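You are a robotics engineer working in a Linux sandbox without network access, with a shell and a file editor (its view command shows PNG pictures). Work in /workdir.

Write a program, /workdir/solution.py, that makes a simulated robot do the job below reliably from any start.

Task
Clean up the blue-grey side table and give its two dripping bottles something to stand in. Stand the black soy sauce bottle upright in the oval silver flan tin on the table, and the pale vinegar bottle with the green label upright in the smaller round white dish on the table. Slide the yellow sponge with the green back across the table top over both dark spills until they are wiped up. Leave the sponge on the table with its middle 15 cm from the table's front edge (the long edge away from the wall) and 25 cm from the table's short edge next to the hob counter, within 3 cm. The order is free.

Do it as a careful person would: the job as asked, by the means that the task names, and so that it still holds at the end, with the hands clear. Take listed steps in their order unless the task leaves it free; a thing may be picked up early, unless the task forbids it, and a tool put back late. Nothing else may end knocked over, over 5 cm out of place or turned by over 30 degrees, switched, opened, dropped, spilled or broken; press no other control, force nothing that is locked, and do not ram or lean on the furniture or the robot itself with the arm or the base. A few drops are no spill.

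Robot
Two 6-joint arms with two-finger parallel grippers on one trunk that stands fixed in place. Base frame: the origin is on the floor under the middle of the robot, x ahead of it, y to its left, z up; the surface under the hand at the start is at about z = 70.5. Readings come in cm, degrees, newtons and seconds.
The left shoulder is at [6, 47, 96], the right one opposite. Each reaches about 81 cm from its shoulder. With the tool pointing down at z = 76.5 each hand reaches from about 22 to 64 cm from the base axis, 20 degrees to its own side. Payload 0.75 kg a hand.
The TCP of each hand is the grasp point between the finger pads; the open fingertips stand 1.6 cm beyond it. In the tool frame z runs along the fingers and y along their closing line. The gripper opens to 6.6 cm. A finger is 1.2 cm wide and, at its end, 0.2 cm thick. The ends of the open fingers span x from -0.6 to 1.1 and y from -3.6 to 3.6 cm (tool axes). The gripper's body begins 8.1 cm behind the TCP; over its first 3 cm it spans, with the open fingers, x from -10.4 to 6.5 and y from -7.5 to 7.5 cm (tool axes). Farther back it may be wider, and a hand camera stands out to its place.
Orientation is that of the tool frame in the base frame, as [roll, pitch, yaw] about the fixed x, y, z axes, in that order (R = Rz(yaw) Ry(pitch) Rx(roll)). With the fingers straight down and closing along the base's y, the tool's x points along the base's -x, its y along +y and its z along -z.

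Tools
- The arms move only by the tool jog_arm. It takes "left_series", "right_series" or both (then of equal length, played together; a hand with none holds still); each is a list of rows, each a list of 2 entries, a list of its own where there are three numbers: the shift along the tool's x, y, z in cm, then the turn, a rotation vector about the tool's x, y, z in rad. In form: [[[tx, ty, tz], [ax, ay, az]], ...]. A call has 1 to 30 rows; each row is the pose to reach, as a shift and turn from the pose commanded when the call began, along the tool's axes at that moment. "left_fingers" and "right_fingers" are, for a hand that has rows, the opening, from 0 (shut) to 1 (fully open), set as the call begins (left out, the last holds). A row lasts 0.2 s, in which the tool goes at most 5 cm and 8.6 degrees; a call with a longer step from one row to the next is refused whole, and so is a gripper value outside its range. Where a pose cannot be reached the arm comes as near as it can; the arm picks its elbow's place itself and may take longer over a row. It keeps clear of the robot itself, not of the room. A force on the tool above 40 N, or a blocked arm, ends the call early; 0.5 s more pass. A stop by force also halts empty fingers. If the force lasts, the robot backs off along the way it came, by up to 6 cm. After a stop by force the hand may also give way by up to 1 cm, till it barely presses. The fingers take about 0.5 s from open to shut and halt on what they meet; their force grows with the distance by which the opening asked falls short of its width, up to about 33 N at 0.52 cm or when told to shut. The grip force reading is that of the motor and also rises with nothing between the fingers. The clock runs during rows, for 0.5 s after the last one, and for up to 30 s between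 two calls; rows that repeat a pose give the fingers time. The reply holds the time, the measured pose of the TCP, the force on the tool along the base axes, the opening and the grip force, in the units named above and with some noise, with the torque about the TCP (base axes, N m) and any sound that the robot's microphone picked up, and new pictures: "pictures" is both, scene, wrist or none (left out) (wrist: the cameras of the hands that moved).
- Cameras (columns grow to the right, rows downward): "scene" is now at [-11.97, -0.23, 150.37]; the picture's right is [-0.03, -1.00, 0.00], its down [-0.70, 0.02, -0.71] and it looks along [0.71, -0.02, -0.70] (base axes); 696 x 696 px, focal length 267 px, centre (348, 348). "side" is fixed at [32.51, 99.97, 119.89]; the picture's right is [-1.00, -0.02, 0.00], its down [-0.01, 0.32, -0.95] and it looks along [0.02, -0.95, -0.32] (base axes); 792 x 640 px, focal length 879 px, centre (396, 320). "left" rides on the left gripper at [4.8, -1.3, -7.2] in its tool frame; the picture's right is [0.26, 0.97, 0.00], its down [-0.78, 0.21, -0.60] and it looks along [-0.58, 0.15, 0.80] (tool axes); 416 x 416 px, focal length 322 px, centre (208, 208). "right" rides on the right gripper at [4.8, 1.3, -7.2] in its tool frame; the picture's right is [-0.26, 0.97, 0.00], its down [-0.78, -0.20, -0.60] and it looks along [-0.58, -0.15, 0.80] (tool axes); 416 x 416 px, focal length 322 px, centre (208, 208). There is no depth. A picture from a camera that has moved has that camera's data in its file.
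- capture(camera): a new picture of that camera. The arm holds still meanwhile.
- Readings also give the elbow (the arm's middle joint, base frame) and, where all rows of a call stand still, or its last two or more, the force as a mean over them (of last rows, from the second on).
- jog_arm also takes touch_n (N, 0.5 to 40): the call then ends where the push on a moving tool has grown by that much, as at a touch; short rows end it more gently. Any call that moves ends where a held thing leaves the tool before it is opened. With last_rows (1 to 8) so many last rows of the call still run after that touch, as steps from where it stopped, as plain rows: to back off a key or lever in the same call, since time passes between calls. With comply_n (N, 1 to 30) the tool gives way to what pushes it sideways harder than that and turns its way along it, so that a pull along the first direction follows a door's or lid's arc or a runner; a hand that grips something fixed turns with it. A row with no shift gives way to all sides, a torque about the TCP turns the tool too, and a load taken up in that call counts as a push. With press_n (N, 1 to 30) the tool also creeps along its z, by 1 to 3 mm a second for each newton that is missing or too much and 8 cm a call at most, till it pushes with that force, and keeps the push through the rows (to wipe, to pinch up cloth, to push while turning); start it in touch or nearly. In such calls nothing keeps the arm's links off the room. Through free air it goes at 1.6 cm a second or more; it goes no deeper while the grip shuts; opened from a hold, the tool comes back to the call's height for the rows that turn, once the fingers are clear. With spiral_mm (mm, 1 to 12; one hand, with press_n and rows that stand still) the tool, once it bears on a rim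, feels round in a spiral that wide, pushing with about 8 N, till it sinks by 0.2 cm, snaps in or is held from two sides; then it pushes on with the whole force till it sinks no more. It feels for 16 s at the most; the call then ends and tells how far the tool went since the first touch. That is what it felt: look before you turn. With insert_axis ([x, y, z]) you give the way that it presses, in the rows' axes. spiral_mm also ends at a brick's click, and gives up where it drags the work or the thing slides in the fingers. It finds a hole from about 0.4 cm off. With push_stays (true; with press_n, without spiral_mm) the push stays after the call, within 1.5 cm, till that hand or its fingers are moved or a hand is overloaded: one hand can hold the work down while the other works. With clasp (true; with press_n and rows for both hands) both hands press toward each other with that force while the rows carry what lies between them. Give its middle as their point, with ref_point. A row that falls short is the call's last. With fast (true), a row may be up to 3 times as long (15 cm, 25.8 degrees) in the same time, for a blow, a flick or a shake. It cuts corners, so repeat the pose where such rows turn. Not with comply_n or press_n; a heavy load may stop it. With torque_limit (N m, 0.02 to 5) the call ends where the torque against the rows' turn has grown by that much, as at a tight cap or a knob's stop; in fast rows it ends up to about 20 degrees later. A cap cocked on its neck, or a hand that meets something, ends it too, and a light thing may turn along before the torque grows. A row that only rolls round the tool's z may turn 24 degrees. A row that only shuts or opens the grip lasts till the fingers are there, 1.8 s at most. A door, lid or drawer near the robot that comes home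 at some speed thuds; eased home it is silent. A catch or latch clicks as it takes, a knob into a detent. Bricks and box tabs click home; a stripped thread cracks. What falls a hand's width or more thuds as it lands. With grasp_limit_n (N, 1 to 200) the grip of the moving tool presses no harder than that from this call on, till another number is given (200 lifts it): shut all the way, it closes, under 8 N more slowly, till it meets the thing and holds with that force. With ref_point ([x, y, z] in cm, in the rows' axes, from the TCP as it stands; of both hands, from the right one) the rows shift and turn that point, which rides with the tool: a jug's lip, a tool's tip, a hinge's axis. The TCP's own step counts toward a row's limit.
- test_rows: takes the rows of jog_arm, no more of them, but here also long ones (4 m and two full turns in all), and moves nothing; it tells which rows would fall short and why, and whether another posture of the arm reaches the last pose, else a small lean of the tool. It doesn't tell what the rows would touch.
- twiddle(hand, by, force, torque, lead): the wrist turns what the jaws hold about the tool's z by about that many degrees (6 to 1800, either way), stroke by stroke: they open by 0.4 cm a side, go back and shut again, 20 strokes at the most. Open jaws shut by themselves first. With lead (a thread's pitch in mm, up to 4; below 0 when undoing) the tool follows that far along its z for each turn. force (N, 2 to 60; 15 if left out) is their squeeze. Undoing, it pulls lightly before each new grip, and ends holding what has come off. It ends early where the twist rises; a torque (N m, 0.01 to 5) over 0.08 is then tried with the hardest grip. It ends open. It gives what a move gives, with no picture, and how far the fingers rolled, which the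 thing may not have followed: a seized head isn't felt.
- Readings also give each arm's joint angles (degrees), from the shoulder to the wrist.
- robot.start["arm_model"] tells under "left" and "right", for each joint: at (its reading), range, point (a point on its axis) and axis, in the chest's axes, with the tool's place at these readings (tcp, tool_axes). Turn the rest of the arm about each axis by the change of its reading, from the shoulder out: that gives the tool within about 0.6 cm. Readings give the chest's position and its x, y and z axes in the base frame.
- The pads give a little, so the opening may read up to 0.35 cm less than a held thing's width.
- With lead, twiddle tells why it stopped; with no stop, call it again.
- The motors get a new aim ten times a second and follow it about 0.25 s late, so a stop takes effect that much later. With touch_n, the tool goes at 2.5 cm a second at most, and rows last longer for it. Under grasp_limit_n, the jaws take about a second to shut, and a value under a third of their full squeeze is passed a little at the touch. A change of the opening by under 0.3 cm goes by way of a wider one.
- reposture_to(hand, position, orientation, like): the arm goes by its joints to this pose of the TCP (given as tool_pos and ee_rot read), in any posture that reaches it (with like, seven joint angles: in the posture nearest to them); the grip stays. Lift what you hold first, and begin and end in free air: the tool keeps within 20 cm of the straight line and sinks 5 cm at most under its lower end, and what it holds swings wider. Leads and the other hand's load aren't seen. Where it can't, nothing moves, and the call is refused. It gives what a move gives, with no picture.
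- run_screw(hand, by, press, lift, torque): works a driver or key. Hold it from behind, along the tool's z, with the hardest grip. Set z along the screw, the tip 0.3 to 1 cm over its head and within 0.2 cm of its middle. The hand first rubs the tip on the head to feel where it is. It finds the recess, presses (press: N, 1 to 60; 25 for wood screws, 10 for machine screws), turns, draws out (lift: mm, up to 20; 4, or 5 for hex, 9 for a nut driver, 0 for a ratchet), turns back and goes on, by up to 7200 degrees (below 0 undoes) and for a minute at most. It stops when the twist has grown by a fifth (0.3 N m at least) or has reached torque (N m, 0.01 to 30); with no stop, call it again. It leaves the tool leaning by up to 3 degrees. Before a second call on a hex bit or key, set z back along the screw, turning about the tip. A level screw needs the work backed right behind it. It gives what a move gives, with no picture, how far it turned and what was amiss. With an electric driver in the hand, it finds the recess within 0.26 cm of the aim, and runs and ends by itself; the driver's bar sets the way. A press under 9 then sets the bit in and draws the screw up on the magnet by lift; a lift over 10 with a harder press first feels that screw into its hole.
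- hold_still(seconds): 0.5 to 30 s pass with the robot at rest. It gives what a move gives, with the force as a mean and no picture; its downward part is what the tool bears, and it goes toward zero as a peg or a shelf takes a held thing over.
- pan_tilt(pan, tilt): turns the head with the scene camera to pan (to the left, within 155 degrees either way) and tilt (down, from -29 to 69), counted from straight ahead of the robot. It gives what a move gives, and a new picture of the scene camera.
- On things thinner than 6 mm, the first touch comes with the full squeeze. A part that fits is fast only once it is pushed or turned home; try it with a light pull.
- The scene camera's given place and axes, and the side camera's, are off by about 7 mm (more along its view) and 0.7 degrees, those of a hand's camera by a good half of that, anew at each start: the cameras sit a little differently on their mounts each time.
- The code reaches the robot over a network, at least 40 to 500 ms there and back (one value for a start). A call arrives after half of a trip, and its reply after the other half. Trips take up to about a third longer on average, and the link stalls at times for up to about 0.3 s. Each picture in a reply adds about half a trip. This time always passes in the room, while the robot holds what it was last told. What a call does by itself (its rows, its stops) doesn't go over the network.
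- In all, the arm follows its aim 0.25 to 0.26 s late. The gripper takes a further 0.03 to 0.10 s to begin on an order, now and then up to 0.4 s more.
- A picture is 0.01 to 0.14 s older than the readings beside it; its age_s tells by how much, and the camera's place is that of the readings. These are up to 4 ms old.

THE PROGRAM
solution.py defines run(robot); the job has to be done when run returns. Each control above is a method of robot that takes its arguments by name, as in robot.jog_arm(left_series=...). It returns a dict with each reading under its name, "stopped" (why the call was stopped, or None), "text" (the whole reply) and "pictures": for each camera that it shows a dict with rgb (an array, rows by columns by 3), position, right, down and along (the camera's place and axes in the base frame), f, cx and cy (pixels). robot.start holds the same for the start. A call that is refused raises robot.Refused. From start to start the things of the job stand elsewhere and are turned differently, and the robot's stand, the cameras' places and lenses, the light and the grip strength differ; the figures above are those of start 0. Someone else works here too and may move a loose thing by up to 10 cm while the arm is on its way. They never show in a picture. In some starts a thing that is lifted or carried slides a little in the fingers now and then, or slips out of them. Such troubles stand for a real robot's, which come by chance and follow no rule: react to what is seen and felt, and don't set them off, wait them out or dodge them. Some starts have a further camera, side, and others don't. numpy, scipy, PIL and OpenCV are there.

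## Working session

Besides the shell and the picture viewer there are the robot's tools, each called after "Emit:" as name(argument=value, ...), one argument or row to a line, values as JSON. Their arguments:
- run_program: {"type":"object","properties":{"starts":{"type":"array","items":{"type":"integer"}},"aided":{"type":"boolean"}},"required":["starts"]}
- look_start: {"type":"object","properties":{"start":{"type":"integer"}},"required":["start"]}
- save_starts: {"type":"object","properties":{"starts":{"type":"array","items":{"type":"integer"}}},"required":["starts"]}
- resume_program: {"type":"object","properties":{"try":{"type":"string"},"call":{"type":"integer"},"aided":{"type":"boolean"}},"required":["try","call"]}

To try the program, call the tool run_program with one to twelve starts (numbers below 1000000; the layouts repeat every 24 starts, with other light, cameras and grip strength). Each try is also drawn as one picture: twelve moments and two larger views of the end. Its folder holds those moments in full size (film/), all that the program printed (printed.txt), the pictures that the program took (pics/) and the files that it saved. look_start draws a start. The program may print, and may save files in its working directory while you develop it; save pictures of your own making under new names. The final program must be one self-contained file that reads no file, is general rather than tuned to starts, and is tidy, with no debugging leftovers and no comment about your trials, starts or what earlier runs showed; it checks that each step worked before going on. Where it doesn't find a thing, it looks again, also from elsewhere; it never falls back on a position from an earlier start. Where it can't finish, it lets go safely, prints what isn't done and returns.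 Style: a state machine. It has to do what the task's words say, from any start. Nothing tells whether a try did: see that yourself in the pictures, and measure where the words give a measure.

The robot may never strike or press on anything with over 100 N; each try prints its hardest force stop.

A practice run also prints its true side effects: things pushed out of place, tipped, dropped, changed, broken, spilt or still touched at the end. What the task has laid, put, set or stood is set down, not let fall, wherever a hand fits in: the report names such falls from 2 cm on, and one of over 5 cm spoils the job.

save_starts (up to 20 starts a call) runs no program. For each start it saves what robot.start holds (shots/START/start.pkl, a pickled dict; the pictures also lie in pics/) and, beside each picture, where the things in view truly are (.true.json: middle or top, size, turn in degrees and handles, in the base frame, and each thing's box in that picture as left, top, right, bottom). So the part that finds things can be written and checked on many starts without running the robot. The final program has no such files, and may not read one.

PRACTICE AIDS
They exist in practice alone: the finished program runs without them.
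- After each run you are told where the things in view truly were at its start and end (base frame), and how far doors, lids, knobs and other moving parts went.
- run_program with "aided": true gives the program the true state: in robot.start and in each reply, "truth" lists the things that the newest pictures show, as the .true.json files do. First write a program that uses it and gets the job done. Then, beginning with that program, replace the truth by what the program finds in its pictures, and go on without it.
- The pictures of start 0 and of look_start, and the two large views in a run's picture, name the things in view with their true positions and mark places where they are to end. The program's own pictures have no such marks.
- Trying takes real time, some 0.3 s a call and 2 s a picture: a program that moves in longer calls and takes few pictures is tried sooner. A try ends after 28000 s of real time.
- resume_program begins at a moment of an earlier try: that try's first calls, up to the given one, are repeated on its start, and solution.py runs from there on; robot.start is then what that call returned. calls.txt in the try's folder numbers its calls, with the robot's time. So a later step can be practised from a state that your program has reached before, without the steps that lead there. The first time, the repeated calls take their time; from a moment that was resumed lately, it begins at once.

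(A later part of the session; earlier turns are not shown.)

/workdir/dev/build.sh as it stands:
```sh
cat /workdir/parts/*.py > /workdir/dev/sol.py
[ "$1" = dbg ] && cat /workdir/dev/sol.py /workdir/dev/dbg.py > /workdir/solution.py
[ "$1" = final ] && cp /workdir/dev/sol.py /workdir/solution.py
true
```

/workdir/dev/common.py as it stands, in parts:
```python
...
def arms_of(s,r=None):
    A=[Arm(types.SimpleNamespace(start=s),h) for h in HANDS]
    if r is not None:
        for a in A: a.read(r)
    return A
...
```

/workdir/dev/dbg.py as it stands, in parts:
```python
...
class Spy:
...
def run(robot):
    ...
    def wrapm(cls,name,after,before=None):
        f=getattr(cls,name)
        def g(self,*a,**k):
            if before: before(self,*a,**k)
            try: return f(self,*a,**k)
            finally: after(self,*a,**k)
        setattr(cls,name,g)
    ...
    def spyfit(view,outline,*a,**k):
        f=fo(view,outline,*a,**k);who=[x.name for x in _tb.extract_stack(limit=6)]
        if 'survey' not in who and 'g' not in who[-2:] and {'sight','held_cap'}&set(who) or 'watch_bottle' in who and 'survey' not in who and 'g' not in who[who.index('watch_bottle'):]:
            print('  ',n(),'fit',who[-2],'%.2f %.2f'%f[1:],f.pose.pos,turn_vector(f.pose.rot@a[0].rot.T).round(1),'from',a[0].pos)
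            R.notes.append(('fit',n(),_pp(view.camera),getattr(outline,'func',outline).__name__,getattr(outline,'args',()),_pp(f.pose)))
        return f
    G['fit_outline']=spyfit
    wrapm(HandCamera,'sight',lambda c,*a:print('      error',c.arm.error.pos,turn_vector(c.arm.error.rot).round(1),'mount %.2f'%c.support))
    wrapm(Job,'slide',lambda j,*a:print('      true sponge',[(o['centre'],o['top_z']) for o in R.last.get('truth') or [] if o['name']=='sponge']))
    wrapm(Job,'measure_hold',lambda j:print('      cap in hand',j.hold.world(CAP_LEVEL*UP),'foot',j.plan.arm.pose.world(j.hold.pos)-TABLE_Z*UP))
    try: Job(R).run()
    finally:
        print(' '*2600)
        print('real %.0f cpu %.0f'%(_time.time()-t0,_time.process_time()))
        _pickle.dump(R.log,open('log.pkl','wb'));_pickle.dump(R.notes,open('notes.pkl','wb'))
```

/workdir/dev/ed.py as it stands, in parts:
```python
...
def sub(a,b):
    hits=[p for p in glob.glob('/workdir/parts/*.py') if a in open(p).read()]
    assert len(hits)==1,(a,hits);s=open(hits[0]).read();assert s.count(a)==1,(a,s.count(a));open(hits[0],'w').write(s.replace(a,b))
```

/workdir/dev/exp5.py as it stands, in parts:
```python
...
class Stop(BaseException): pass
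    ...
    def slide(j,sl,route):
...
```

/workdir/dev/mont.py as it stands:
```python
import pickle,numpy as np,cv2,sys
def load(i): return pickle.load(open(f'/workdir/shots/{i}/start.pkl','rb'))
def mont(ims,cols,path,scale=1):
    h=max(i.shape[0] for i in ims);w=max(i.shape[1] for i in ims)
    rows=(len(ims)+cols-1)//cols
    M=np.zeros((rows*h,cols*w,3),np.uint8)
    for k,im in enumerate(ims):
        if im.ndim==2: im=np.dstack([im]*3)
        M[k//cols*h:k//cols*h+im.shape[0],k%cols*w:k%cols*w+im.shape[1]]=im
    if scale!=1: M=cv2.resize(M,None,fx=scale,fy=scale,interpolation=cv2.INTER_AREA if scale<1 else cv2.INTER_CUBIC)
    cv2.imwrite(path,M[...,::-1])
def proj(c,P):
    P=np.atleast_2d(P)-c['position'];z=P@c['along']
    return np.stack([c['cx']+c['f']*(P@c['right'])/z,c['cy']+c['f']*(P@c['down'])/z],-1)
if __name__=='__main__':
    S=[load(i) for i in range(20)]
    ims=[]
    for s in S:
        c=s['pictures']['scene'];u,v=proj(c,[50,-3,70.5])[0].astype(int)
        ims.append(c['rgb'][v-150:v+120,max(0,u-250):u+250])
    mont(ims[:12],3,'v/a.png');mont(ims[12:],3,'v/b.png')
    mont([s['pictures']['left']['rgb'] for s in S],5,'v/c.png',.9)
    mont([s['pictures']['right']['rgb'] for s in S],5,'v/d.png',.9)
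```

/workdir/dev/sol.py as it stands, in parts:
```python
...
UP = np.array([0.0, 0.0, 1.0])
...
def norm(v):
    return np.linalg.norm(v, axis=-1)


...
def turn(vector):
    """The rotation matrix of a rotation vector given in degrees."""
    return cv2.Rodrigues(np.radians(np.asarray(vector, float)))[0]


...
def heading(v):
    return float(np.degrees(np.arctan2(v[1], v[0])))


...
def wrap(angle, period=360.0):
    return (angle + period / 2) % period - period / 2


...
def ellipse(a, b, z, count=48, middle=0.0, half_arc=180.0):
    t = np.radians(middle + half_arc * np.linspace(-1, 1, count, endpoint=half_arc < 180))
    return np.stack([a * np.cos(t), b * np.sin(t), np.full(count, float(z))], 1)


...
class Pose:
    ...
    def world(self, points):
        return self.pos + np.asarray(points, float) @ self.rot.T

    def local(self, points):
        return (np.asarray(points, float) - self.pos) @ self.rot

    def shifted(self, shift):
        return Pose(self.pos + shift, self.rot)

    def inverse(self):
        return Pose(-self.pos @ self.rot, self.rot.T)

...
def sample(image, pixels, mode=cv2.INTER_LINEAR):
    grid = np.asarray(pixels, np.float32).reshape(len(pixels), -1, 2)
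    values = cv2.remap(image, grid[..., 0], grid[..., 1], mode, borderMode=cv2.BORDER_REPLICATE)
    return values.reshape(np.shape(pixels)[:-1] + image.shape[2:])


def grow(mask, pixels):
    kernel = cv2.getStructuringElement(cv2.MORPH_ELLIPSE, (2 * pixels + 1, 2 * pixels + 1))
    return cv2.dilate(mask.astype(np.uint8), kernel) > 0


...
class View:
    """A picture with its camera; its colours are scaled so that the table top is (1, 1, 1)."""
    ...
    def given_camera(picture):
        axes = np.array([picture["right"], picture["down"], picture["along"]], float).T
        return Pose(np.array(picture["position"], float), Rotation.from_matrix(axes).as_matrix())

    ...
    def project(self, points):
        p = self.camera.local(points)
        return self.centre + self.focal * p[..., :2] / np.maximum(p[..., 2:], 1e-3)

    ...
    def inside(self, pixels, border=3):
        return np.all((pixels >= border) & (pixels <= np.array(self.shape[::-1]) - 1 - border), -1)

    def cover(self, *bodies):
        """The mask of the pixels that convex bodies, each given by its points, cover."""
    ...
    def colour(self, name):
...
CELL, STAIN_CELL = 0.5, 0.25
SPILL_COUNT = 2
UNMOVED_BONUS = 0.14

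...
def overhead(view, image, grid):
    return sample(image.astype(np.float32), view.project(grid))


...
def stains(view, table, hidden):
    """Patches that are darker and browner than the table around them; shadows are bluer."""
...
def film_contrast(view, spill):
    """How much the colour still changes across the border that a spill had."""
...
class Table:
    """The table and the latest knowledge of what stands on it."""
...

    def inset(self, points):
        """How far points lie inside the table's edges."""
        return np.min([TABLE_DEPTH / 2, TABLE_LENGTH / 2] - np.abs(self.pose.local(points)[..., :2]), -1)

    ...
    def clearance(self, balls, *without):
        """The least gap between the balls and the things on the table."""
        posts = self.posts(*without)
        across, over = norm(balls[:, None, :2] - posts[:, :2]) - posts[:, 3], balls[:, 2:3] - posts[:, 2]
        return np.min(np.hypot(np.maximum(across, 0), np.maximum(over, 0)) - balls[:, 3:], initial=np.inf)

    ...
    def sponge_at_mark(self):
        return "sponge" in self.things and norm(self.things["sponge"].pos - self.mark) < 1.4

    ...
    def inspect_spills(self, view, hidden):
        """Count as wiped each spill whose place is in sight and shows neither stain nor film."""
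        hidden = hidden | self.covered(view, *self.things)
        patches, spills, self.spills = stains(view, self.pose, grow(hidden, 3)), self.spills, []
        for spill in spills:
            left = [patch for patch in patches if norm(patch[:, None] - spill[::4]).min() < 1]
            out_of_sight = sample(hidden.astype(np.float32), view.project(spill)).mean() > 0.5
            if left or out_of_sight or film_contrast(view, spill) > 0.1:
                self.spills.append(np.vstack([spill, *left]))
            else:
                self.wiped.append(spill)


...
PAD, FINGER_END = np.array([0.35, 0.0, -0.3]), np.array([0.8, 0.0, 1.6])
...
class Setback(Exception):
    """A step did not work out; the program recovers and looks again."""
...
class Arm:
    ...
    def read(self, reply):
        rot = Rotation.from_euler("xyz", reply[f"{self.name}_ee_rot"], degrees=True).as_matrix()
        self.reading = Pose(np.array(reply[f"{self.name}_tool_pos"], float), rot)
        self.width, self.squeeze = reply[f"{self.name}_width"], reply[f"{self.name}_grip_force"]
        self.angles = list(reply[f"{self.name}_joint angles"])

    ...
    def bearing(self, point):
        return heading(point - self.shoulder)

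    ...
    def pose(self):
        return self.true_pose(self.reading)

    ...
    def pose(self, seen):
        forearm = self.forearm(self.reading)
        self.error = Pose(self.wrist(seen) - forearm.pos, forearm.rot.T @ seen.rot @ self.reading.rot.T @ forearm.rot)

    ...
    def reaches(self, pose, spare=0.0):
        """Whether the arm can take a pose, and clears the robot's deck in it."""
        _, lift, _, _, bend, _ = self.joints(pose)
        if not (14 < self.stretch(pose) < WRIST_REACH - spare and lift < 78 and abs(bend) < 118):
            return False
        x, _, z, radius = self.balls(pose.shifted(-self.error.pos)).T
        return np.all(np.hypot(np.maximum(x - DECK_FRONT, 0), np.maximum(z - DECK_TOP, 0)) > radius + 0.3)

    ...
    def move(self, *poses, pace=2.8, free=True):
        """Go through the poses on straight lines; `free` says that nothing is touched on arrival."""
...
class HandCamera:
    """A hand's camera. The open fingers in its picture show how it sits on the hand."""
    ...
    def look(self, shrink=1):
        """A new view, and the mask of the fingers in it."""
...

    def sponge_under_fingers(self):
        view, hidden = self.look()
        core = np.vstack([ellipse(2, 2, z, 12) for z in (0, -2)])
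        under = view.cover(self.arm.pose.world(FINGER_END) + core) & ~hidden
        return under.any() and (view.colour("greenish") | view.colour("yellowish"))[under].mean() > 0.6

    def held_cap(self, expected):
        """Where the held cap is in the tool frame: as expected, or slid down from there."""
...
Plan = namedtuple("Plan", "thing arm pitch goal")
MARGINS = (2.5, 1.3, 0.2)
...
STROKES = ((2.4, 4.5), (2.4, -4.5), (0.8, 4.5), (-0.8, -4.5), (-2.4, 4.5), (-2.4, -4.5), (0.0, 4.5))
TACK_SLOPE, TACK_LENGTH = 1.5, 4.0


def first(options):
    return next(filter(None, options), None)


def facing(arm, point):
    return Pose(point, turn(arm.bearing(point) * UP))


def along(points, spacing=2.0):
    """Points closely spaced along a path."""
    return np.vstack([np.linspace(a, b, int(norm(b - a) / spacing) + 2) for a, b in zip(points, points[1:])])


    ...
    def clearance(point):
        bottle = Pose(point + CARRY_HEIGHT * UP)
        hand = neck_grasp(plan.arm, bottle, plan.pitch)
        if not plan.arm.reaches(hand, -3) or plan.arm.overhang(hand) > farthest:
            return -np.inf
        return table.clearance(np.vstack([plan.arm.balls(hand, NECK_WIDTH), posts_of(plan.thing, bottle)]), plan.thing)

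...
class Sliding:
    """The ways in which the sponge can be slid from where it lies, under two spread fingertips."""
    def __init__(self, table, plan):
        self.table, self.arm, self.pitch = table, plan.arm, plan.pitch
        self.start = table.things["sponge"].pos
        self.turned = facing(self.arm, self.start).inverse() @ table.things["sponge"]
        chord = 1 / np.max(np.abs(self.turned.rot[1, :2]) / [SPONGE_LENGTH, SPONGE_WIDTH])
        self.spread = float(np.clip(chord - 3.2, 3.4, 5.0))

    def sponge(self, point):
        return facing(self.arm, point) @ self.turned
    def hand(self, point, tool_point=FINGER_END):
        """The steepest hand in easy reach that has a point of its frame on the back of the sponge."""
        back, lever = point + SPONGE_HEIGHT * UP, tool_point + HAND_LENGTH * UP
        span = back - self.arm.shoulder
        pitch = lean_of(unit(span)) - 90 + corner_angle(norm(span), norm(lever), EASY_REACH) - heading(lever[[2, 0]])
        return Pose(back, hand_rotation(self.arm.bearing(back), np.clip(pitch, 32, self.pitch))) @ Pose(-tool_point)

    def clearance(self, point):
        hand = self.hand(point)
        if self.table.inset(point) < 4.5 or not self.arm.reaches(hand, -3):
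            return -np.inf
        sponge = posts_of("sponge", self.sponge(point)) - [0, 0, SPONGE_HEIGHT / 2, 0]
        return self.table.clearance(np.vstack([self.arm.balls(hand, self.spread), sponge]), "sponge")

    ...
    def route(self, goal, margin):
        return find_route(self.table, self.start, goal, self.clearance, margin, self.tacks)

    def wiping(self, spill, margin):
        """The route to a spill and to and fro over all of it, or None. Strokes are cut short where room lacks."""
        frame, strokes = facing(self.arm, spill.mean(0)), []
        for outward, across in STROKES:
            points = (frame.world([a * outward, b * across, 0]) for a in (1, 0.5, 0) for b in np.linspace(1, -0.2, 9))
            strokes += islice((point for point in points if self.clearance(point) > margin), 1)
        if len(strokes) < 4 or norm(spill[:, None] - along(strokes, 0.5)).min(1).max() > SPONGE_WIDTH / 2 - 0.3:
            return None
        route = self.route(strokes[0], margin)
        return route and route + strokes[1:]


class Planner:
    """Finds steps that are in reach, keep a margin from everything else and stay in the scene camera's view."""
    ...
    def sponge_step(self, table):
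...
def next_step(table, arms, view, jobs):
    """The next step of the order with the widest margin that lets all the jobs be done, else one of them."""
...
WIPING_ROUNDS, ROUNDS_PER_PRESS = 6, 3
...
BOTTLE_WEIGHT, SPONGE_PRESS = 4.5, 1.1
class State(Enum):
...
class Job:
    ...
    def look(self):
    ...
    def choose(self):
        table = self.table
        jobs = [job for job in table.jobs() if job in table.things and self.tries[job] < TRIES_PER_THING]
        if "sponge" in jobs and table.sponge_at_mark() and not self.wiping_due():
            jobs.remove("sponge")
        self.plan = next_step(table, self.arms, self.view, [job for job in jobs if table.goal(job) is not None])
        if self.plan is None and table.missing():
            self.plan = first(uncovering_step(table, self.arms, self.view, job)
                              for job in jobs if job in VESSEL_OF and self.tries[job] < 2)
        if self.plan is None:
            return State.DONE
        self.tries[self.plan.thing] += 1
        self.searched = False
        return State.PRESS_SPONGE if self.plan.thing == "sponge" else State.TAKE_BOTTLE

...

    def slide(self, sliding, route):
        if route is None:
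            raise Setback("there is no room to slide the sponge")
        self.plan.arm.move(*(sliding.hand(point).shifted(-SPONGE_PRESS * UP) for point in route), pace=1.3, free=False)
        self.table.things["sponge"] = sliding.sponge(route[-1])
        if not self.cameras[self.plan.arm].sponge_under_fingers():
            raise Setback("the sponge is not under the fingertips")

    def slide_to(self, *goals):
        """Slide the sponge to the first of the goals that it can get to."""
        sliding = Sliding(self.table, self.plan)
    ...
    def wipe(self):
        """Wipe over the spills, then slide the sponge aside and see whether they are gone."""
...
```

```bash
cd /workdir/dev; cat > t46.py <<'E'
from common import *
def P(f):
    return dict(json.load(open(f[:-4]+'.json')),rgb=np.ascontiguousarray(cv2.imread(f)[...,::-1]))
s=load(13);A=arms_of(s)[0];gm=A.reading.inverse()@View.given_camera(s['pictures']['left'])
for d in sorted(glob.glob('/workdir/runs/'+sys.argv[1]+'*')):
    fs=sorted(glob.glob(d+'/pics/*_left.png'));cur=[P(fs[0])]
    A.reading=View.given_camera(cur[0])@gm.inverse();A.width=6.6
    R=types.SimpleNamespace(start={'pictures':{'left':cur[0]}},capture=lambda camera:{'pictures':{'left':cur[0]}})
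    C=HandCamera(R,A);out=[]
    for f in fs[1:]:
        cur[0]=P(f);tip=(View.given_camera(cur[0])@gm.inverse()).world(FINGER_END)
        if tip[2]>74.5: continue
        best=None
        for w in np.arange(3.4,5.01,.2):
            A.width=w;v,h=C.look();col=v.colour('greenish')|v.colour('yellowish')
            dark=v.colour('black')&~col
            sc=(dark&h).sum()/h.sum()
            if best is None or sc>best[0]: best=(sc,w,h)
        h=best[2];col=grow(col,3)
        m=0
        for r in np.arange(.4,3.6,.2):
            px=v.project(tip+ellipse(r,r,0));keep=v.inside(px)&(sample(h.astype(np.float32),px)==0)
            if sample(col.astype(np.float32),px)[keep].mean()<=.9: break
            m=r
        out.append(round(float(m),1))
    print(d.split('/')[-1],out)
E
python t46.py 01[0136]
```

```text
010_start27 [3.4, 3.4, 3.4, 3.4, 3.2, 3.4, 3.4, 3.4]
010_start32 [3.2, 3.2, 3.2, 3.0, 3.0, 3.0, 2.6, 2.4]
010_start41 [3.4, 3.4, 3.4, 3.4, 3.4, 3.4, 3.0, 3.0]
010_start48 [3.4, 3.4, 3.4, 3.4, 3.4, 3.4]
010_start49 [3.2, 3.0, 3.0, 3.2, 3.0, 3.2, 3.4]
010_start53 [3.4, 3.4, 3.4, 3.4, 3.4, 3.4, 3.4, 3.4]
010_start58 [3.4, 3.4, 3.4, 3.4, 3.4, 3.4, 3.4]
010_start59 [3.4, 3.4, 3.4, 3.2, 3.2, 3.2, 2.6, 2.6]
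010_start64 [3.4, 3.0, 3.0, 2.8, 3.0, 3.0, 3.4, 3.4]
010_start65 [3.4, 3.4, 3.4, 3.4, 3.4, 3.4, 3.4, 3.4]
010_start81 [3.4, 3.4, 3.4, 3.4, 3.4, 3.4, 3.4, 3.2]
010_start84 [0.0, 3.4, 3.2, 3.2, 3.2, 3.0, 2.8, 2.4, 3.4, 3.4, 3.2]
011_start108 [2.2, 3.4, 3.2, 3.2, 3.2, 3.0, 2.8, 2.6]
011_start50 [2.4, 2.0, 2.0, 2.2, 2.0, 2.2, 2.4]
011_start52 [2.8, 3.2, 3.2, 3.0, 3.2, 3.0, 2.6, 2.4]
011_start54 [3.0, 2.8, 2.6, 3.4, 2.6, 3.4, 3.0]
011_start55 [3.2, 3.4, 3.2, 3.2, 3.2, 3.2, 2.8, 2.8]
011_start61 [3.4, 2.6, 2.6, 2.4, 2.4, 2.4, 2.0, 3.0, 2.8, 2.6]
011_start63 [0.0, 2.6, 2.4, 2.8, 2.6, 3.0, 3.4, 3.4]
011_start66 [3.4, 3.4, 3.4, 3.4, 3.4, 3.4, 3.2]
011_start67 [3.0, 3.4, 3.4, 3.4, 3.4, 3.4, 3.4]
011_start72 [3.4, 3.4, 3.4, 3.4, 3.4, 3.4, 3.4, 3.4]
011_start80 [3.0, 3.2, 3.2, 3.2, 3.0, 3.2, 2.8]
011_start86 [3.2, 3.2, 3.4, 3.4, 3.4, 3.4, 3.0, 3.0]
013_start1001 [3.2, 3.4, 3.2, 3.2, 3.2, 3.2, 2.8, 3.0]
013_start20 [3.4, 3.4, 3.4, 3.4, 3.4, 3.4, 3.4, 3.2]
013_start2002 [3.4, 3.4, 3.4, 3.4, 3.4, 3.4, 3.4, 3.4]
013_start21 [3.4, 3.4, 3.4, 3.4, 3.4, 3.4]
013_start22 [3.2, 3.4, 3.4, 3.4, 3.4, 3.2, 3.0]
013_start23 [3.4, 3.4, 3.4, 3.4, 3.4, 3.2, 3.2, 3.2]
013_start3003 [3.4, 3.2, 3.4, 3.4, 3.4, 3.4, 3.4, 3.4]
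013_start4013 [3.4, 3.4, 3.4, 3.4, 3.4, 3.4, 3.4, 3.4]
013_start5005 [3.4, 1.8, 1.4, 1.4]
013_start6006 [3.4, 3.4, 3.4, 3.4, 3.4, 3.4, 3.4, 3.4]
013_start7017 [3.4, 3.4, 3.4, 3.4, 3.4, 3.4, 3.4, 3.0, 2.6]
013_start8008 [3.4, 3.4, 3.4, 3.4, 3.4, 3.4, 3.4, 3.4]
016_start13 [3.4, 3.4, 3.4, 3.2, 3.4, 3.4, 1.6, 0.0]
016_start37 [3.4, 3.4, 3.4, 3.4, 2.4, 2.2, 1.4, 0.0]
016_start5005 [3.4, 3.4, 3.4, 3.4, 1.6, 0.0, 0.0, 0.0]
016_start61 [3.4, 3.4, 3.4, 3.4, 3.4, 3.4, 1.4, 1.0]
```

```bash
cd /workdir/dev; python - <<'E'
s=open('t46.py').read()
a=s.index("        m=0\n");b=s.index("    print(d.split")
s=s[:a]+'''        px=v.project(tip+ellipse(2.2,2.2,0));keep=v.inside(px)&(sample(h.astype(np.float32),px)==0)
        m=sample(col.astype(np.float32),px)[keep].mean();out.append(round(float(m),2))
        if .3<m<.93:
            im=np.clip(v.rgb*140,0,255).astype(np.uint8);im[~col&~h]//=2
            for u,w in px[keep]: cv2.circle(im,(int(u),int(w)),3,(255,0,255),-1)
            cv2.putText(im,d.split('/')[-1]+' %.2f'%m,(5,290),0,1,(255,255,0),2);ims.append(cv2.resize(im[:300],None,fx=.6,fy=.6,interpolation=cv2.INTER_AREA))
'''+s[b:].replace("    print(d.split","    if min(out)<1: print(d.split")+"mont(ims,6,'/workdir/v/a.png',1)\n"
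s=s.replace("def P(f)","ims=[]\ndef P(f)")
open('t47.py','w').write(s)
E
python t47.py "01[01236]"
```

```text
010_start32 [1.0, 1.0, 0.96, 1.0, 0.96, 0.98, 0.98, 0.98]
010_start49 [1.0, 1.0, 1.0, 0.94, 1.0, 0.98, 0.98]
010_start53 [1.0, 1.0, 1.0, 0.98, 1.0, 0.98, 1.0, 1.0]
010_start64 [1.0, 1.0, 1.0, 0.92, 1.0, 0.93, 1.0, 1.0]
010_start84 [0.71, 1.0, 1.0, 1.0, 1.0, 1.0, 1.0, 1.0, 1.0, 1.0, 1.0]
011_start108 [0.9, 1.0, 1.0, 1.0, 1.0, 1.0, 1.0, 1.0]
011_start50 [1.0, 0.89, 0.87, 1.0, 0.85, 1.0, 1.0]
011_start55 [1.0, 1.0, 1.0, 1.0, 1.0, 1.0, 1.0, 0.98]
011_start61 [1.0, 1.0, 1.0, 1.0, 1.0, 1.0, 0.83, 1.0, 1.0, 1.0]
011_start63 [1.0, 1.0, 0.96, 1.0, 1.0, 1.0, 1.0, 1.0]
011_start66 [1.0, 1.0, 1.0, 0.98, 1.0, 1.0, 0.98]
011_start80 [1.0, 1.0, 0.93, 0.98, 0.98, 0.98, 1.0]
012_start73 [1.0, 1.0, 1.0, 0.98, 0.95, 0.95, 1.0, 1.0]
012_start77 [1.0, 1.0, 0.98, 0.99, 1.0, 1.0, 1.0, 1.0]
012_start79 [1.0, 1.0, 1.0, 1.0, 1.0, 1.0, 0.98]
012_start82 [1.0, 1.0, 1.0, 1.0, 1.0, 0.98, 0.98, 0.99]
013_start22 [1.0, 1.0, 1.0, 0.98, 1.0, 0.98, 1.0]
013_start4013 [1.0, 1.0, 1.0, 1.0, 1.0, 1.0, 0.96, 0.96]
013_start5005 [1.0, 0.79, 0.67, 0.66]
013_start8008 [1.0, 0.96, 1.0, 1.0, 1.0, 1.0, 1.0, 1.0]
016_start13 [1.0, 1.0, 1.0, 1.0, 1.0, 1.0, 0.76, 0.0]
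016_start37 [1.0, 1.0, 1.0, 1.0, 1.0, 1.0, 0.7, 0.0]
016_start5005 [1.0, 1.0, 1.0, 1.0, 0.73, 0.0, 0.0, 0.0]
016_start61 [1.0, 1.0, 1.0, 1.0, 1.0, 1.0, 0.74, 0.62]
```

View /workdir/v/a.png

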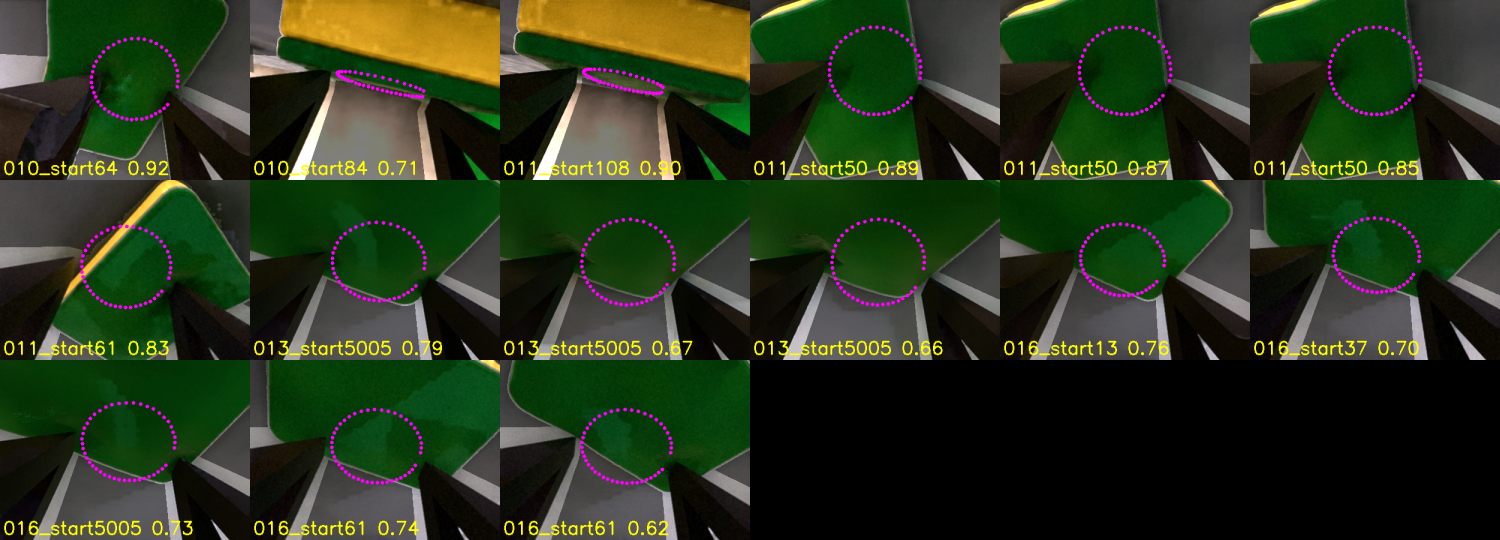

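```bash
cd /workdir/dev; cp -r ../parts parts_v3; cat ed.py; python - <<'E'
from ed import sub
sub('''    def sponge_under_fingers(self):
        view, hidden = self.look()
        core = np.vstack([ellipse(2, 2, z, 12) for z in (0, -2)])
        under = view.cover(self.arm.pose.world(FINGER_END) + core) & ~hidden
        return under.any() and (view.colour("greenish") | view.colour("yellowish"))[under].mean() > 0.6
''','''    def sponge_under_fingers(self):
        """Whether the sponge shows all round the middle between the fingertips."""
        view, hidden = self.look()
        ring = self.arm.pose.world(FINGER_END) + ellipse(2.3, 2.3, -0.2)
        sponge = grow(view.colour("greenish") | view.colour("yellowish"), 3)
        return overhead(view, sponge & ~hidden, ring).sum() > 0.82 * overhead(view, ~hidden, ring).sum()
''')
sub('''    def slide(self, sliding, route):
        if route is None:
            raise Setback("there is no room to slide the sponge")
        self.plan.arm.move(*(sliding.hand(point).shifted(-SPONGE_PRESS * UP) for point in route), pace=1.3, free=False)
        self.table.things["sponge"] = sliding.sponge(route[-1])
        if not self.cameras[self.plan.arm].sponge_under_fingers():
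            raise Setback("the sponge is not under the fingertips")
''','''    def slide(self, sliding, route):
        """Press anew for each leg of the route, and see that the sponge has come along."""
        if route is None:
            raise Setback("there is no room to slide the sponge")
        for point in route:
            self.plan.arm.move(sliding.hand(point).shifted(-SPONGE_PRESS * UP), pace=1.3, free=False)
            self.table.things["sponge"] = sliding.sponge(point)
            if not self.cameras[self.plan.arm].sponge_under_fingers():
                raise Setback("the fingertips are not on the middle of the sponge")
''')
sub('''        self.spread = float(np.clip(chord - 3.2, 3.4, 5.0))
''','''        self.spread = float(np.clip(chord - 3.2, 3.4, 5.0))
        self.least_inset = min(SPONGE_INSET, table.inset(self.start) - 0.8)
''')
sub('''        if self.table.inset(point) < 4.5 or not''','''        if self.table.inset(point) < self.least_inset or not''')
sub('''            strokes += islice((point for point in points if self.clearance(point) > margin), 1)
''','''            points = (point for point in points if self.table.inset(point) > SPONGE_INSET)
            strokes += islice((point for point in points if self.clearance(point) > margin), 1)
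''')
sub('''TACK_SLOPE, TACK_LENGTH = 1.5, 4.0
''','''TACK_SLOPE, TACK_LENGTH = 1.5, 4.0
SPONGE_INSET = 4.5
''')
sub('''        patches, spills, self.spills = stains(view, self.pose, grow(hidden, 3)), self.spills, []
        for spill in spills:
            left = [patch for patch in patches if norm(patch[:, None] - spill[::4]).min() < 1]
            out_of_sight = sample(hidden.astype(np.float32), view.project(spill)).mean() > 0.5
            if left or out_of_sight or film_contrast(view, spill) > 0.1:
                self.spills.append(np.vstack([spill, *left]))
''','''        stained = np.vstack([np.empty((0, 3)), *stains(view, self.pose, grow(hidden, 3))])
        spills, self.spills = self.spills, []
        for spill in spills:
            left = stained[norm(stained - spill.mean(0)) < SPILL_RADIUS]
            if len(left) or overhead(view, hidden, spill).mean() > 0.5 or film_contrast(view, spill) > 0.1:
                self.spills.append(np.unique(np.vstack([spill, left]), axis=0))
''')
sub('''SPILL_COUNT = 2
''','''SPILL_COUNT, SPILL_RADIUS = 2, 3.5
''')
sub('''        if self.plan is None:
            return State.DONE
''','''        if self.plan is None and "sponge" in jobs and not table.sponge_at_mark():
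            self.tries[State.WIPE] = WIPING_ROUNDS
            self.plan = next_step(table.imagine_clean(), self.arms, self.view, ["sponge"])
        if self.plan is None:
            return State.DONE
''')
sub('''    def inset(self, points):
''','''    def imagine_clean(self):
        """The same table with no spill to wipe."""
        table = copy(self)
        table.spills = []
        return table

    def inset(self, points):
''')
E
sh build.sh; sed -i 's/ellipse(2.2,2.2,0)/ellipse(2.3,2.3,-.2)/; s/min(out)<1/min(out)<.93/' t47.py; python t47.py "01[01236]"
```

```text
import glob
def sub(a,b):
    hits=[p for p in glob.glob('/workdir/parts/*.py') if a in open(p).read()]
    assert len(hits)==1,(a,hits);s=open(hits[0]).read();assert s.count(a)==1,(a,s.count(a));open(hits[0],'w').write(s.replace(a,b))
010_start64 [1.0, 1.0, 1.0, 0.92, 1.0, 0.93, 1.0, 1.0]
010_start84 [0.8, 1.0, 1.0, 1.0, 1.0, 1.0, 1.0, 1.0, 1.0, 1.0, 1.0]
011_start50 [1.0, 0.86, 0.86, 0.95, 0.84, 0.95, 1.0]
011_start61 [1.0, 1.0, 1.0, 0.98, 1.0, 0.98, 0.83, 0.97, 1.0, 1.0]
011_start63 [0.9, 1.0, 0.98, 1.0, 1.0, 1.0, 1.0, 1.0]
012_start76 [1.0, 1.0, 1.0, 1.0, 1.0, 1.0, 0.91]
013_start5005 [1.0, 0.81, 0.66, 0.65]
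016_start13 [1.0, 1.0, 1.0, 1.0, 1.0, 1.0, 0.74, 0.0]
016_start37 [1.0, 1.0, 1.0, 1.0, 1.0, 1.0, 0.72, 0.0]
016_start5005 [1.0, 1.0, 1.0, 1.0, 0.73, 0.0, 0.0, 0.0]
016_start61 [1.0, 1.0, 1.0, 1.0, 1.0, 1.0, 0.72, 0.64]
```

```bash
cd /workdir/dev; cat > t48.py <<'E'
"""can the planner go on after a setback in mid-wipe, and after a spill has grown to full size?"""
from common import *
from multiprocessing import Pool
def V(f): return View(dict(json.load(open(f[:-4]+'.json')),rgb=cv2.imread(f)[...,::-1]))
def one(d):
    A=arms_of(load(13));rng=np.random.default_rng(1)
    N=[n for n in pickle.load(open(d+'/notes.pkl','rb')) if n[0]=='survey' and len(n[5])==2 and 'sponge' in n[4]][-1]
    tb=Table(Pose(*N[3]));tb.things={k:Pose(*p) for k,p in N[4].items()};tb.spills=N[5]
    v=V(d+'/pics/000_scene.png')
    s=Sliding(tb,Plan('sponge',A[0],90,tb.mark));bad=[];n=0
    rad=[round(float(norm(sp-sp.mean(0)).max()),1) for sp in tb.spills]
    grown=[bool(first(s.wiping(np.vstack([sp,sp.mean(0)+ellipse(SPILL_RADIUS,SPILL_RADIUS,0)]),m) for m in MARGINS)) for sp in tb.spills]
    for sp in tb.spills:
        for p in first(s.wiping(sp,m) for m in MARGINS)[-7:]:
            for k in range(2):
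                t2=copy(tb);t2.things=dict(tb.things,sponge=Pose(p+1.8*turn(rng.uniform(0,360)*UP)[:,0],s.sponge(p).rot@turn(rng.uniform(-35,35)*UP)))
                n+=1
                if not first(Planner(A,v,m).sponge_step(t2) for m in MARGINS):
                    q=t2.things['sponge'].pos;s2=Sliding(t2,Plan('sponge',A[0],90,tb.mark))
                    bad.append((q[:2].round(1).tolist(),round(float(tb.inset(q)),1),bool(A[0].reaches(s2.hand(q))),round(float(s2.clearance(q)),1)))
    return d[-11:],rad,grown,n,bad
with Pool(4) as p:
    for r in p.map(one,sorted(glob.glob('/workdir/runs/01[01]*'))): print(*r)
E
OMP_NUM_THREADS=1 timeout 550 python t48.py
```

```text
010_start27 [3.8, 4.1] [True, True] 28 []
010_start32 [4.0, 4.1] [True, True] 28 []
010_start41 [3.8, 4.3] [True, True] 28 []
010_start48 [3.9, 4.2] [True, True] 28 []
010_start49 [3.5, 4.1] [True, True] 28 []
010_start53 [3.8, 4.1] [True, True] 28 []
010_start58 [3.7, 4.2] [True, True] 28 []
010_start59 [3.5, 4.2] [True, True] 28 []
010_start64 [3.8, 4.1] [True, True] 28 []
010_start65 [3.8, 4.2] [True, True] 28 []
010_start81 [3.7, 4.2] [True, True] 28 []
010_start84 [3.5, 4.1] [True, True] 28 []
11_start108 [3.4, 4.3] [True, True] 28 []
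011_start50 [4.0, 4.2] [True, True] 28 [([25.5, 9.8], 3.9, True, 19.5), ([25.2, 13.5], 3.7, True, 20.1), ([25.5, 13.7], 3.9, True, 19.8), ([24.5, 14.2], 3.0, False, -inf), ([24.5, 22.9], 3.0, False, -inf)]
011_start52 [3.9, 4.1] [True, True] 28 []
011_start54 [3.8, 4.1] [True, True] 28 []
011_start55 [3.9, 4.1] [True, True] 28 []
011_start61 [3.9, 4.1] [True, True] 28 []
011_start63 [3.8, 4.1] [True, True] 28 []
011_start66 [3.7, 4.2] [True, True] 28 []
011_start67 [4.1, 4.2] [True, True] 28 [([25.4, 2.9], 4.3, False, -inf), ([24.9, 6.3], 3.8, False, -inf), ([25.2, 6.4], 4.0, False, -inf), ([24.4, 6.9], 3.3, False, -inf), ([24.7, 16.0], 3.6, False, -inf), ([24.3, 16.4], 3.3, False, -inf), ([25.0, 17.8], 4.0, False, -inf)]
011_start72 [3.8, 4.2] [True, True] 28 []
011_start80 [3.8, 4.2] [True, True] 28 []
011_start86 [4.1, 3.9] [True, True] 28 []
```

```bash
cd /workdir/dev; python - <<'E'
from ed import sub
sub('''        """Whether the sponge shows all round the middle between the fingertips."""
        view, hidden = self.look()
        ring = self.arm.pose.world(FINGER_END) + ellipse(2.3, 2.3, -0.2)
''','''        """Whether the sponge shows all round the middle between the fingertips; from low down only its side does."""
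        view, hidden = self.look()
        middle = self.arm.pose.world(FINGER_END)
        ring = middle + ellipse(2.2, 2.2, np.interp((view.camera.pos - middle)[2], (2, 7), (-0.8, 0)))
''')
s=open('dbg.py').read()
old=[l for l in s.split('\n') if "wrapm(Job,'slide'" in l][0]
s=s.replace(old,'''    def suf(c):
        for o in R.log[-1][2].get('truth') or []:
            if o['name']=='sponge':
                k=np.array(o['corners'])[:,:2];e=max([k[1]-k[0],k[2]-k[1]],key=norm);tip=c.arm.pose.world(FINGER_END)
                print('      true sponge %.1f %.1f %.1f %.0f'%(*facing(c.arm,tip).local(o['centre'])[:2],o['top_z'],wrap(heading(e)-c.arm.bearing(tip),180)))
    wrapm(HandCamera,'sponge_under_fingers',suf)''')
open('dbg.py','w').write(s)
E
sh build.sh dbg; sed -i 's/ellipse(2.3,2.3,-.2)/ellipse(2.2,2.2,np.interp((v.camera.pos-tip)[2],(2,7),(-.8,0)))/' t47.py; python t47.py "01[01236]"; cat sb.sh
```

```text
010_start64 [1.0, 1.0, 1.0, 0.92, 1.0, 0.93, 1.0, 1.0]
011_start50 [1.0, 0.89, 0.87, 1.0, 0.85, 1.0, 1.0]
011_start61 [1.0, 1.0, 1.0, 1.0, 1.0, 1.0, 0.83, 1.0, 1.0, 1.0]
013_start5005 [1.0, 0.79, 0.67, 0.66]
016_start13 [1.0, 1.0, 1.0, 1.0, 1.0, 1.0, 0.76, 0.0]
016_start37 [1.0, 1.0, 1.0, 1.0, 1.0, 1.0, 0.7, 0.0]
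016_start5005 [1.0, 1.0, 1.0, 1.0, 0.73, 0.0, 0.0, 0.0]
016_start61 [1.0, 1.0, 1.0, 1.0, 1.0, 1.0, 0.74, 0.62]
for d in /workdir/runs/$1*; do echo "# $(basename $d)"; grep -E "^[A-Z_]+:|plan |!!|spills left|^Not done|^The job|Traceback|Error" $d/printed.txt | sed -E 's/^ +//; s/ \[[-0-9. ]+\]$//' | cut -c1-150 | awk '{if(!($0 in c))o[n++]=$0;c[$0]++}END{for(i=0;i<n;i++)print "  "o[i](c[o[i]]>1?" x"c[o[i]]:"")}'; done
```

Emit:
run_program(
  starts=[5005,61,37,13,85,84,50,67,64,63],
  aided=true,
)

```text
start 5005: the program ran to its end; ended at 158 s after 106 calls; force stops 0; side effects: none; picture: runs/017_start5005/film.png
truly, at the start (base frame, cm): soy sauce bottle middle [44.8, -7.3, 81.5], turned -86.0 degrees; flan mould middle [56.9, -10.2, 72.3], turned -94.0 degrees; cane vinegar bottle middle [36.6, -24.4, 81.5], turned 14.0 degrees; dipping dish middle [59.4, -29.9, 71.7], turned -28.0 degrees; sponge middle [54.1, 17.5, 72.1]; side table top top [58.0, -10.0, 70.5], turned 180.0 degrees
truly, at the end (base frame, cm): soy sauce bottle middle [56.8, -10.0, 81.9], turned -95.0 degrees; flan mould middle [56.9, -10.2, 72.3], turned -94.0 degrees; cane vinegar bottle middle [59.2, -29.6, 82.6], turned -9.0 degrees; dipping dish middle [59.2, -29.6, 71.7], turned -29.0 degrees; sponge middle [41.5, 19.3, 72.1]
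                                                                                                                                                                                                                                                                                                                                                                                                                                                                                                                                                                                                                                                                                                                                                                                                                                                                                                                                                                                                                                                                                                                                                                                                                                                                                                                                                                                                                                                                                                                                                                                                                                                                                                                                                                                                                                                                                                                                                                                                                                                                                                                                                                                                                                                                                                                                                                                                                                                                                                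                                                                                    
real 648 cpu 7

start 61: the program ran to its end; ended at 166 s after 124 calls; force stops 0; side effects: none; picture: runs/017_start61/film.png
truly, at the start (base frame, cm): soy sauce bottle middle [44.8, -7.3, 81.5], turned -86.0 degrees; flan mould middle [56.9, -10.2, 72.3], turned -94.0 degrees; cane vinegar bottle middle [36.6, -24.4, 81.5], turned 14.0 degrees; dipping dish middle [59.4, -29.9, 71.7], turned -28.0 degrees; sponge middle [54.1, 17.5, 72.1]; fish sauce bottle middle [65.0, -40.0, 80.0], turned 180.0 degrees
truly, at the end (base frame, cm): soy sauce bottle middle [56.7, -10.0, 81.9], turned -95.0 degrees; flan mould middle [56.9, -10.2, 72.3], turned -94.0 degrees; cane vinegar bottle middle [59.7, -29.9, 82.6], turned -6.0 degrees; dipping dish middle [59.4, -29.9, 71.7], turned -28.0 degrees; sponge middle [42.2, 19.9, 72.1]
                                                                                                                                                                                                                                                                                                                                                                                                                                                                                                                                                                                                                                                                                                                                                                                                                                                                                                                                                                                                                                                                                                                                                                                                                                                                                                                                                                                                                                                                                        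                                                                                                                                                                                                                                                                                                                                                                                                                                                                                                                                                                                                                                                                                                                                                                                                                                                                                                                                                                                                                                                                                            
real 657 cpu 8

start 37: the program ran to its end; ended at 175 s after 119 calls; force stops 0; side effects: none; picture: runs/017_start37/film.png
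truly, at the start (base frame, cm): soy sauce bottle middle [44.8, -7.3, 81.5], turned -86.0 degrees; flan mould middle [56.9, -10.2, 72.3], turned -94.0 degrees; cane vinegar bottle middle [36.6, -24.4, 81.5], turned 14.0 degrees; dipping dish middle [59.4, -29.9, 71.7], turned -28.0 degrees; sponge middle [54.1, 17.5, 72.1]; side table top top [58.0, -10.0, 70.5], turned 180.0 degrees
truly, at the end (base frame, cm): soy sauce bottle middle [56.9, -10.0, 81.9], turned -96.0 degrees; flan mould middle [56.9, -10.2, 72.3], turned -94.0 degrees; cane vinegar bottle middle [59.7, -29.6, 82.6], turned -7.0 degrees; dipping dish middle [59.5, -29.6, 71.7], turned -30.0 degrees; sponge middle [42.3, 20.1, 72.1]
                                                                                                                                                                                                                                                                                                                                                                                                                                                                                                                                                                                                                                                                                                                                                                                                                                                                                                                                                                                                                                                                                                                                                                                                                                                                                                                                                                                                                                                                                                                                                                                                                                                                                                                                               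                                                                                                                                                                                                                                                                                                                                                                                                                                                                                                                                                                                                                                                                                                                                                                                                                                     
real 714 cpu 8

start 13: the program ran to its end; ended at 181 s after 110 calls; force stops 0; side effects: none; picture: runs/017_start13/film.png
truly, at the start (base frame, cm): soy sauce bottle middle [44.8, -7.3, 81.5], turned -86.0 degrees; flan mould middle [56.9, -10.2, 72.3], turned -94.0 degrees; cane vinegar bottle middle [36.6, -24.4, 81.5], turned 14.0 degrees; dipping dish middle [59.4, -29.9, 71.7], turned -28.0 degrees; sponge middle [54.1, 17.5, 72.1]; side table top top [58.0, -10.0, 70.5], turned 180.0 degrees; fish sauce bottle middle [65.0, -40.0, 80.0], turned 180.0 degrees
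truly, at the end (base frame, cm): soy sauce bottle middle [56.7, -10.2, 81.9], turned -95.0 degrees; flan mould middle [56.8, -10.2, 72.3], turned -94.0 degrees; cane vinegar bottle middle [59.8, -29.9, 82.6], turned -7.0 degrees; dipping dish middle [59.5, -29.9, 71.7], turned -29.0 degrees; sponge middle [41.5, 19.8, 72.1]
                                                                                                                                                                                                                                                                                                                                                                                                                                                                                                                                                                                                                                                                                                                                                                                                                                                                                                                                                                                                                                                                                                                                                                                                                                                                                                                                                                                                                                                                                                                                                                                                                                                                                                                                                                                                                                                                                                                                                                                                                                                                                                                                                       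                                                                                                                                                                                                                                                                                                                                                                                                                             
real 737 cpu 8

start 85: the program ran to its end; ended at 155 s after 127 calls; force stops 0; side effects: none; picture: runs/017_start85/film.png
truly, at the start (base frame, cm): soy sauce bottle middle [44.8, -7.3, 81.5], turned -86.0 degrees; flan mould middle [56.9, -10.2, 72.3], turned -94.0 degrees; cane vinegar bottle middle [36.6, -24.4, 81.5], turned 14.0 degrees; dipping dish middle [59.4, -29.9, 71.7], turned -28.0 degrees; sponge middle [54.1, 17.5, 72.1]; side table top top [58.0, -10.0, 70.5], turned 180.0 degrees
truly, at the end (base frame, cm): soy sauce bottle middle [56.6, -10.1, 81.9], turned -96.0 degrees; flan mould middle [56.8, -10.2, 72.3], turned -94.0 degrees; cane vinegar bottle middle [59.6, -30.0, 82.6], turned -7.0 degrees; dipping dish middle [59.5, -29.9, 71.7], turned -28.0 degrees; sponge middle [42.4, 19.5, 72.1]
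                                                                                                                                                                                                                                                                                                                                                                                                                                                                                                                                                                                                                                                                                                                                                                                                                                                                                                                                                                                                                                                                                                                                                                                                                                                                                                                                                                                                                                                                                                                                                                                                                                                                                                                                                                                                                                                                                                                                                                                                                                                                                                                                                                                                                                                                                                                                                                                                                                                                                                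                                                                                    
real 673 cpu 7

start 84: the program ran to its end; ended at 181 s after 130 calls; force stops 0; side effects: none; picture: runs/017_start84/film.png
truly, at the start (base frame, cm): soy sauce bottle middle [36.3, -9.1, 81.5], turned -158.0 degrees; flan mould middle [67.7, -16.1, 72.3], turned 139.0 degrees; cane vinegar bottle middle [45.4, -34.1, 81.5], turned 139.0 degrees; dipping dish middle [58.5, -34.8, 71.7], turned 125.0 degrees; sponge middle [63.1, 10.9, 72.1]; side table top top [63.0, -10.0, 70.5], turned 180.0 degrees; fish sauce bottle middle [70.0, -40.0, 80.0], turned 180.0 degrees
truly, at the end (base frame, cm): soy sauce bottle middle [67.7, -15.8, 81.9], turned 179.0 degrees; flan mould middle [67.8, -16.1, 72.3], turned 139.0 degrees; cane vinegar bottle middle [58.7, -34.5, 82.5], turned 134.0 degrees; dipping dish middle [58.5, -34.6, 71.7], turned 126.0 degrees; sponge middle [47.5, 20.9, 72.1]; side table top top [63.0, -10.0, 70.5], turned 180.0 degrees
                                                                                                                                                                                                                                                                                                                                                                                                                                                                                                                                                                                                                                                                                                                                                                                                                                                                                                                                                                                                                                                                                                                                                                                                                                                                                                                                                         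                                                                                                                                                                                                                                                                                                                                                                                                                                                                                                                                                                                                                                                                                                                                                                                                                                                                                                                                                                                                                                                                                                                                                                                                                           
real 766 cpu 8

start 50: the program ran to its end; ended at 417 s after 275 calls; force stops 0; side effects: none; picture: runs/017_start50/film.png
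truly, at the start (base frame, cm): soy sauce bottle middle [43.5, 1.1, 81.5], turned -141.0 degrees; flan mould middle [56.6, 7.6, 72.3], turned 6.0 degrees; cane vinegar bottle middle [27.8, -29.9, 81.5], turned -29.0 degrees; dipping dish middle [46.3, -17.3, 71.7], turned 154.0 degrees; sponge middle [45.9, 23.7, 72.1]; side table top top [53.0, 0.0, 70.5], turned 180.0 degrees; fish sauce bottle middle [60.0, -30.0, 80.0], turned 180.0 degrees
truly, at the end (base frame, cm): soy sauce bottle middle [56.8, 7.2, 81.9], turned -130.0 degrees; flan mould middle [56.6, 7.4, 72.3], turned 5.0 degrees; cane vinegar bottle middle [46.1, -16.8, 82.6], turned -28.0 degrees; dipping dish middle [46.1, -17.0, 71.7], turned 155.0 degrees; sponge middle [33.1, 12.0, 72.1]; side table top top [53.0, 0.0, 70.5], turned 180.0 degrees; fish sauce bottle middle [60.0, -30.0, 80.0], turned 180.0 degrees
                                                                                                                                                                                                                                                                                                                                                                                                                                                                                                                                                                                                                                                                                                                                                                                                                                                                                                                                                                                                                                                                                                                                                                                                                                                                                                                                                                                                                                                                                                                                                    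                                                                                                                                                                                                                                                                                                                                                                                                                                                                                                                                                                                                                                                                                                                                                                                                                                                                                                                                                                                                                              
real 1540 cpu 17

start 67: the program ran to its end; ended at 163 s after 118 calls; force stops 0; side effects: none; picture: runs/017_start67/film.png
truly, at the start (base frame, cm): soy sauce bottle middle [30.5, -10.1, 81.5], turned -121.0 degrees; flan mould middle [47.9, -1.4, 72.3], turned 53.0 degrees; cane vinegar bottle middle [39.0, -27.6, 81.5], turned 153.0 degrees; dipping dish middle [50.1, -24.0, 71.7], turned 129.0 degrees; sponge middle [48.1, 22.9, 72.1]; side table top top [53.0, -5.0, 70.5], turned 180.0 degrees
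truly, at the end (base frame, cm): soy sauce bottle middle [47.9, -1.4, 81.9], turned -129.0 degrees; flan mould middle [47.9, -1.4, 72.3], turned 53.0 degrees; cane vinegar bottle middle [50.0, -23.6, 82.6], turned 150.0 degrees; dipping dish middle [50.2, -23.6, 71.7], turned 127.0 degrees; sponge middle [36.1, 24.7, 72.1]; side table top top [53.0, -5.0, 70.5], turned 180.0 degrees; fish sauce bottle middle [60.0, -35.0, 80.0], turned 180.0 degrees
                                                                                                                                                                                                                                                                                                                                                                                                                                                                                                                                                                                                                                                                                                                                                                                                                                                                                                                                                                                                                                                                                                                                                                                                                                                                                                                                                                                                                                                                                                                                                                                                                                                                                                                                                                                                                                                                                                                                                                                                                       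                                                                                                                                                                                                                                                                                                                                                                                                                                                                                                                                                             
real 660 cpu 7

start 64: the program ran to its end; ended at 191 s after 135 calls; force stops 0; side effects: none; picture: runs/017_start64/film.png
truly, at the start (base frame, cm): soy sauce bottle middle [39.7, -5.8, 81.5], turned -114.0 degrees; flan mould middle [54.0, -1.8, 72.3], turned -100.0 degrees; cane vinegar bottle middle [41.3, -22.6, 81.5], turned -6.0 degrees; dipping dish middle [69.5, -19.2, 71.7], turned -110.0 degrees; sponge middle [62.2, 16.6, 72.1]; side table top top [63.0, -5.0, 70.5], turned 180.0 degrees
truly, at the end (base frame, cm): soy sauce bottle middle [53.8, -1.9, 81.9], turned -120.0 degrees; flan mould middle [53.9, -1.8, 72.3], turned -100.0 degrees; cane vinegar bottle middle [69.4, -19.2, 82.6], turned -17.0 degrees; dipping dish middle [69.2, -19.2, 71.7], turned -110.0 degrees; sponge middle [46.3, 24.0, 72.1]; side table top top [63.0, -5.0, 70.5], turned 180.0 degrees
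                                                                                                                                                                                                                                                                                                                                                                                                                                                                                                                                                                                                                                                                                                                                                                                                                                                                                                                                                                                                                                                                                                                                                                                                                                                                                                                                                                                                                                                                                                                                                                                                                                                                                                                                                                                                                                                                                                                                                                                                                                                                                                                                                                                                                                                                                                                                                                                                                                                                                                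                                                                                    
real 738 cpu 9

start 63: the program ran to its end; ended at 178 s after 136 calls; force stops 0; side effects: none; picture: runs/017_start63/film.png
truly, at the start (base frame, cm): soy sauce bottle middle [35.8, -6.7, 81.5], turned 33.0 degrees; flan mould middle [56.1, -6.0, 72.3], turned 175.0 degrees; cane vinegar bottle middle [44.4, -35.1, 81.5], turned -81.0 degrees; dipping dish middle [62.5, -25.1, 71.7], turned 43.0 degrees; sponge middle [59.3, 6.7, 72.1]; side table top top [63.0, -5.0, 70.5], turned 180.0 degrees; fish sauce bottle middle [70.0, -35.0, 80.0], turned 180.0 degrees
truly, at the end (base frame, cm): soy sauce bottle middle [56.0, -5.7, 81.9], turned 21.0 degrees; flan mould middle [56.1, -5.9, 72.3], turned 175.0 degrees; cane vinegar bottle middle [62.4, -24.8, 82.5], turned -76.0 degrees; dipping dish middle [62.3, -24.7, 71.7], turned 42.0 degrees; sponge middle [47.1, 24.2, 72.1]; side table top top [63.0, -5.0, 70.5], turned 180.0 degrees
                                                                                                                                                                                                                                                                                                                                                                                                                                                                                                                                                                                                                                                                                                                                                                                                                                                                                                                                                                                                                                                                                                                                                                                                                                                                                                                                                                    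                                                                                                                                                                                                                                                                                                                                                                                                                                                                                                                                                                                                                                                                                                                                                                                                                                                                                                                                                                                                                                                                                                                                                                                                                
real 750 cpu 8
```

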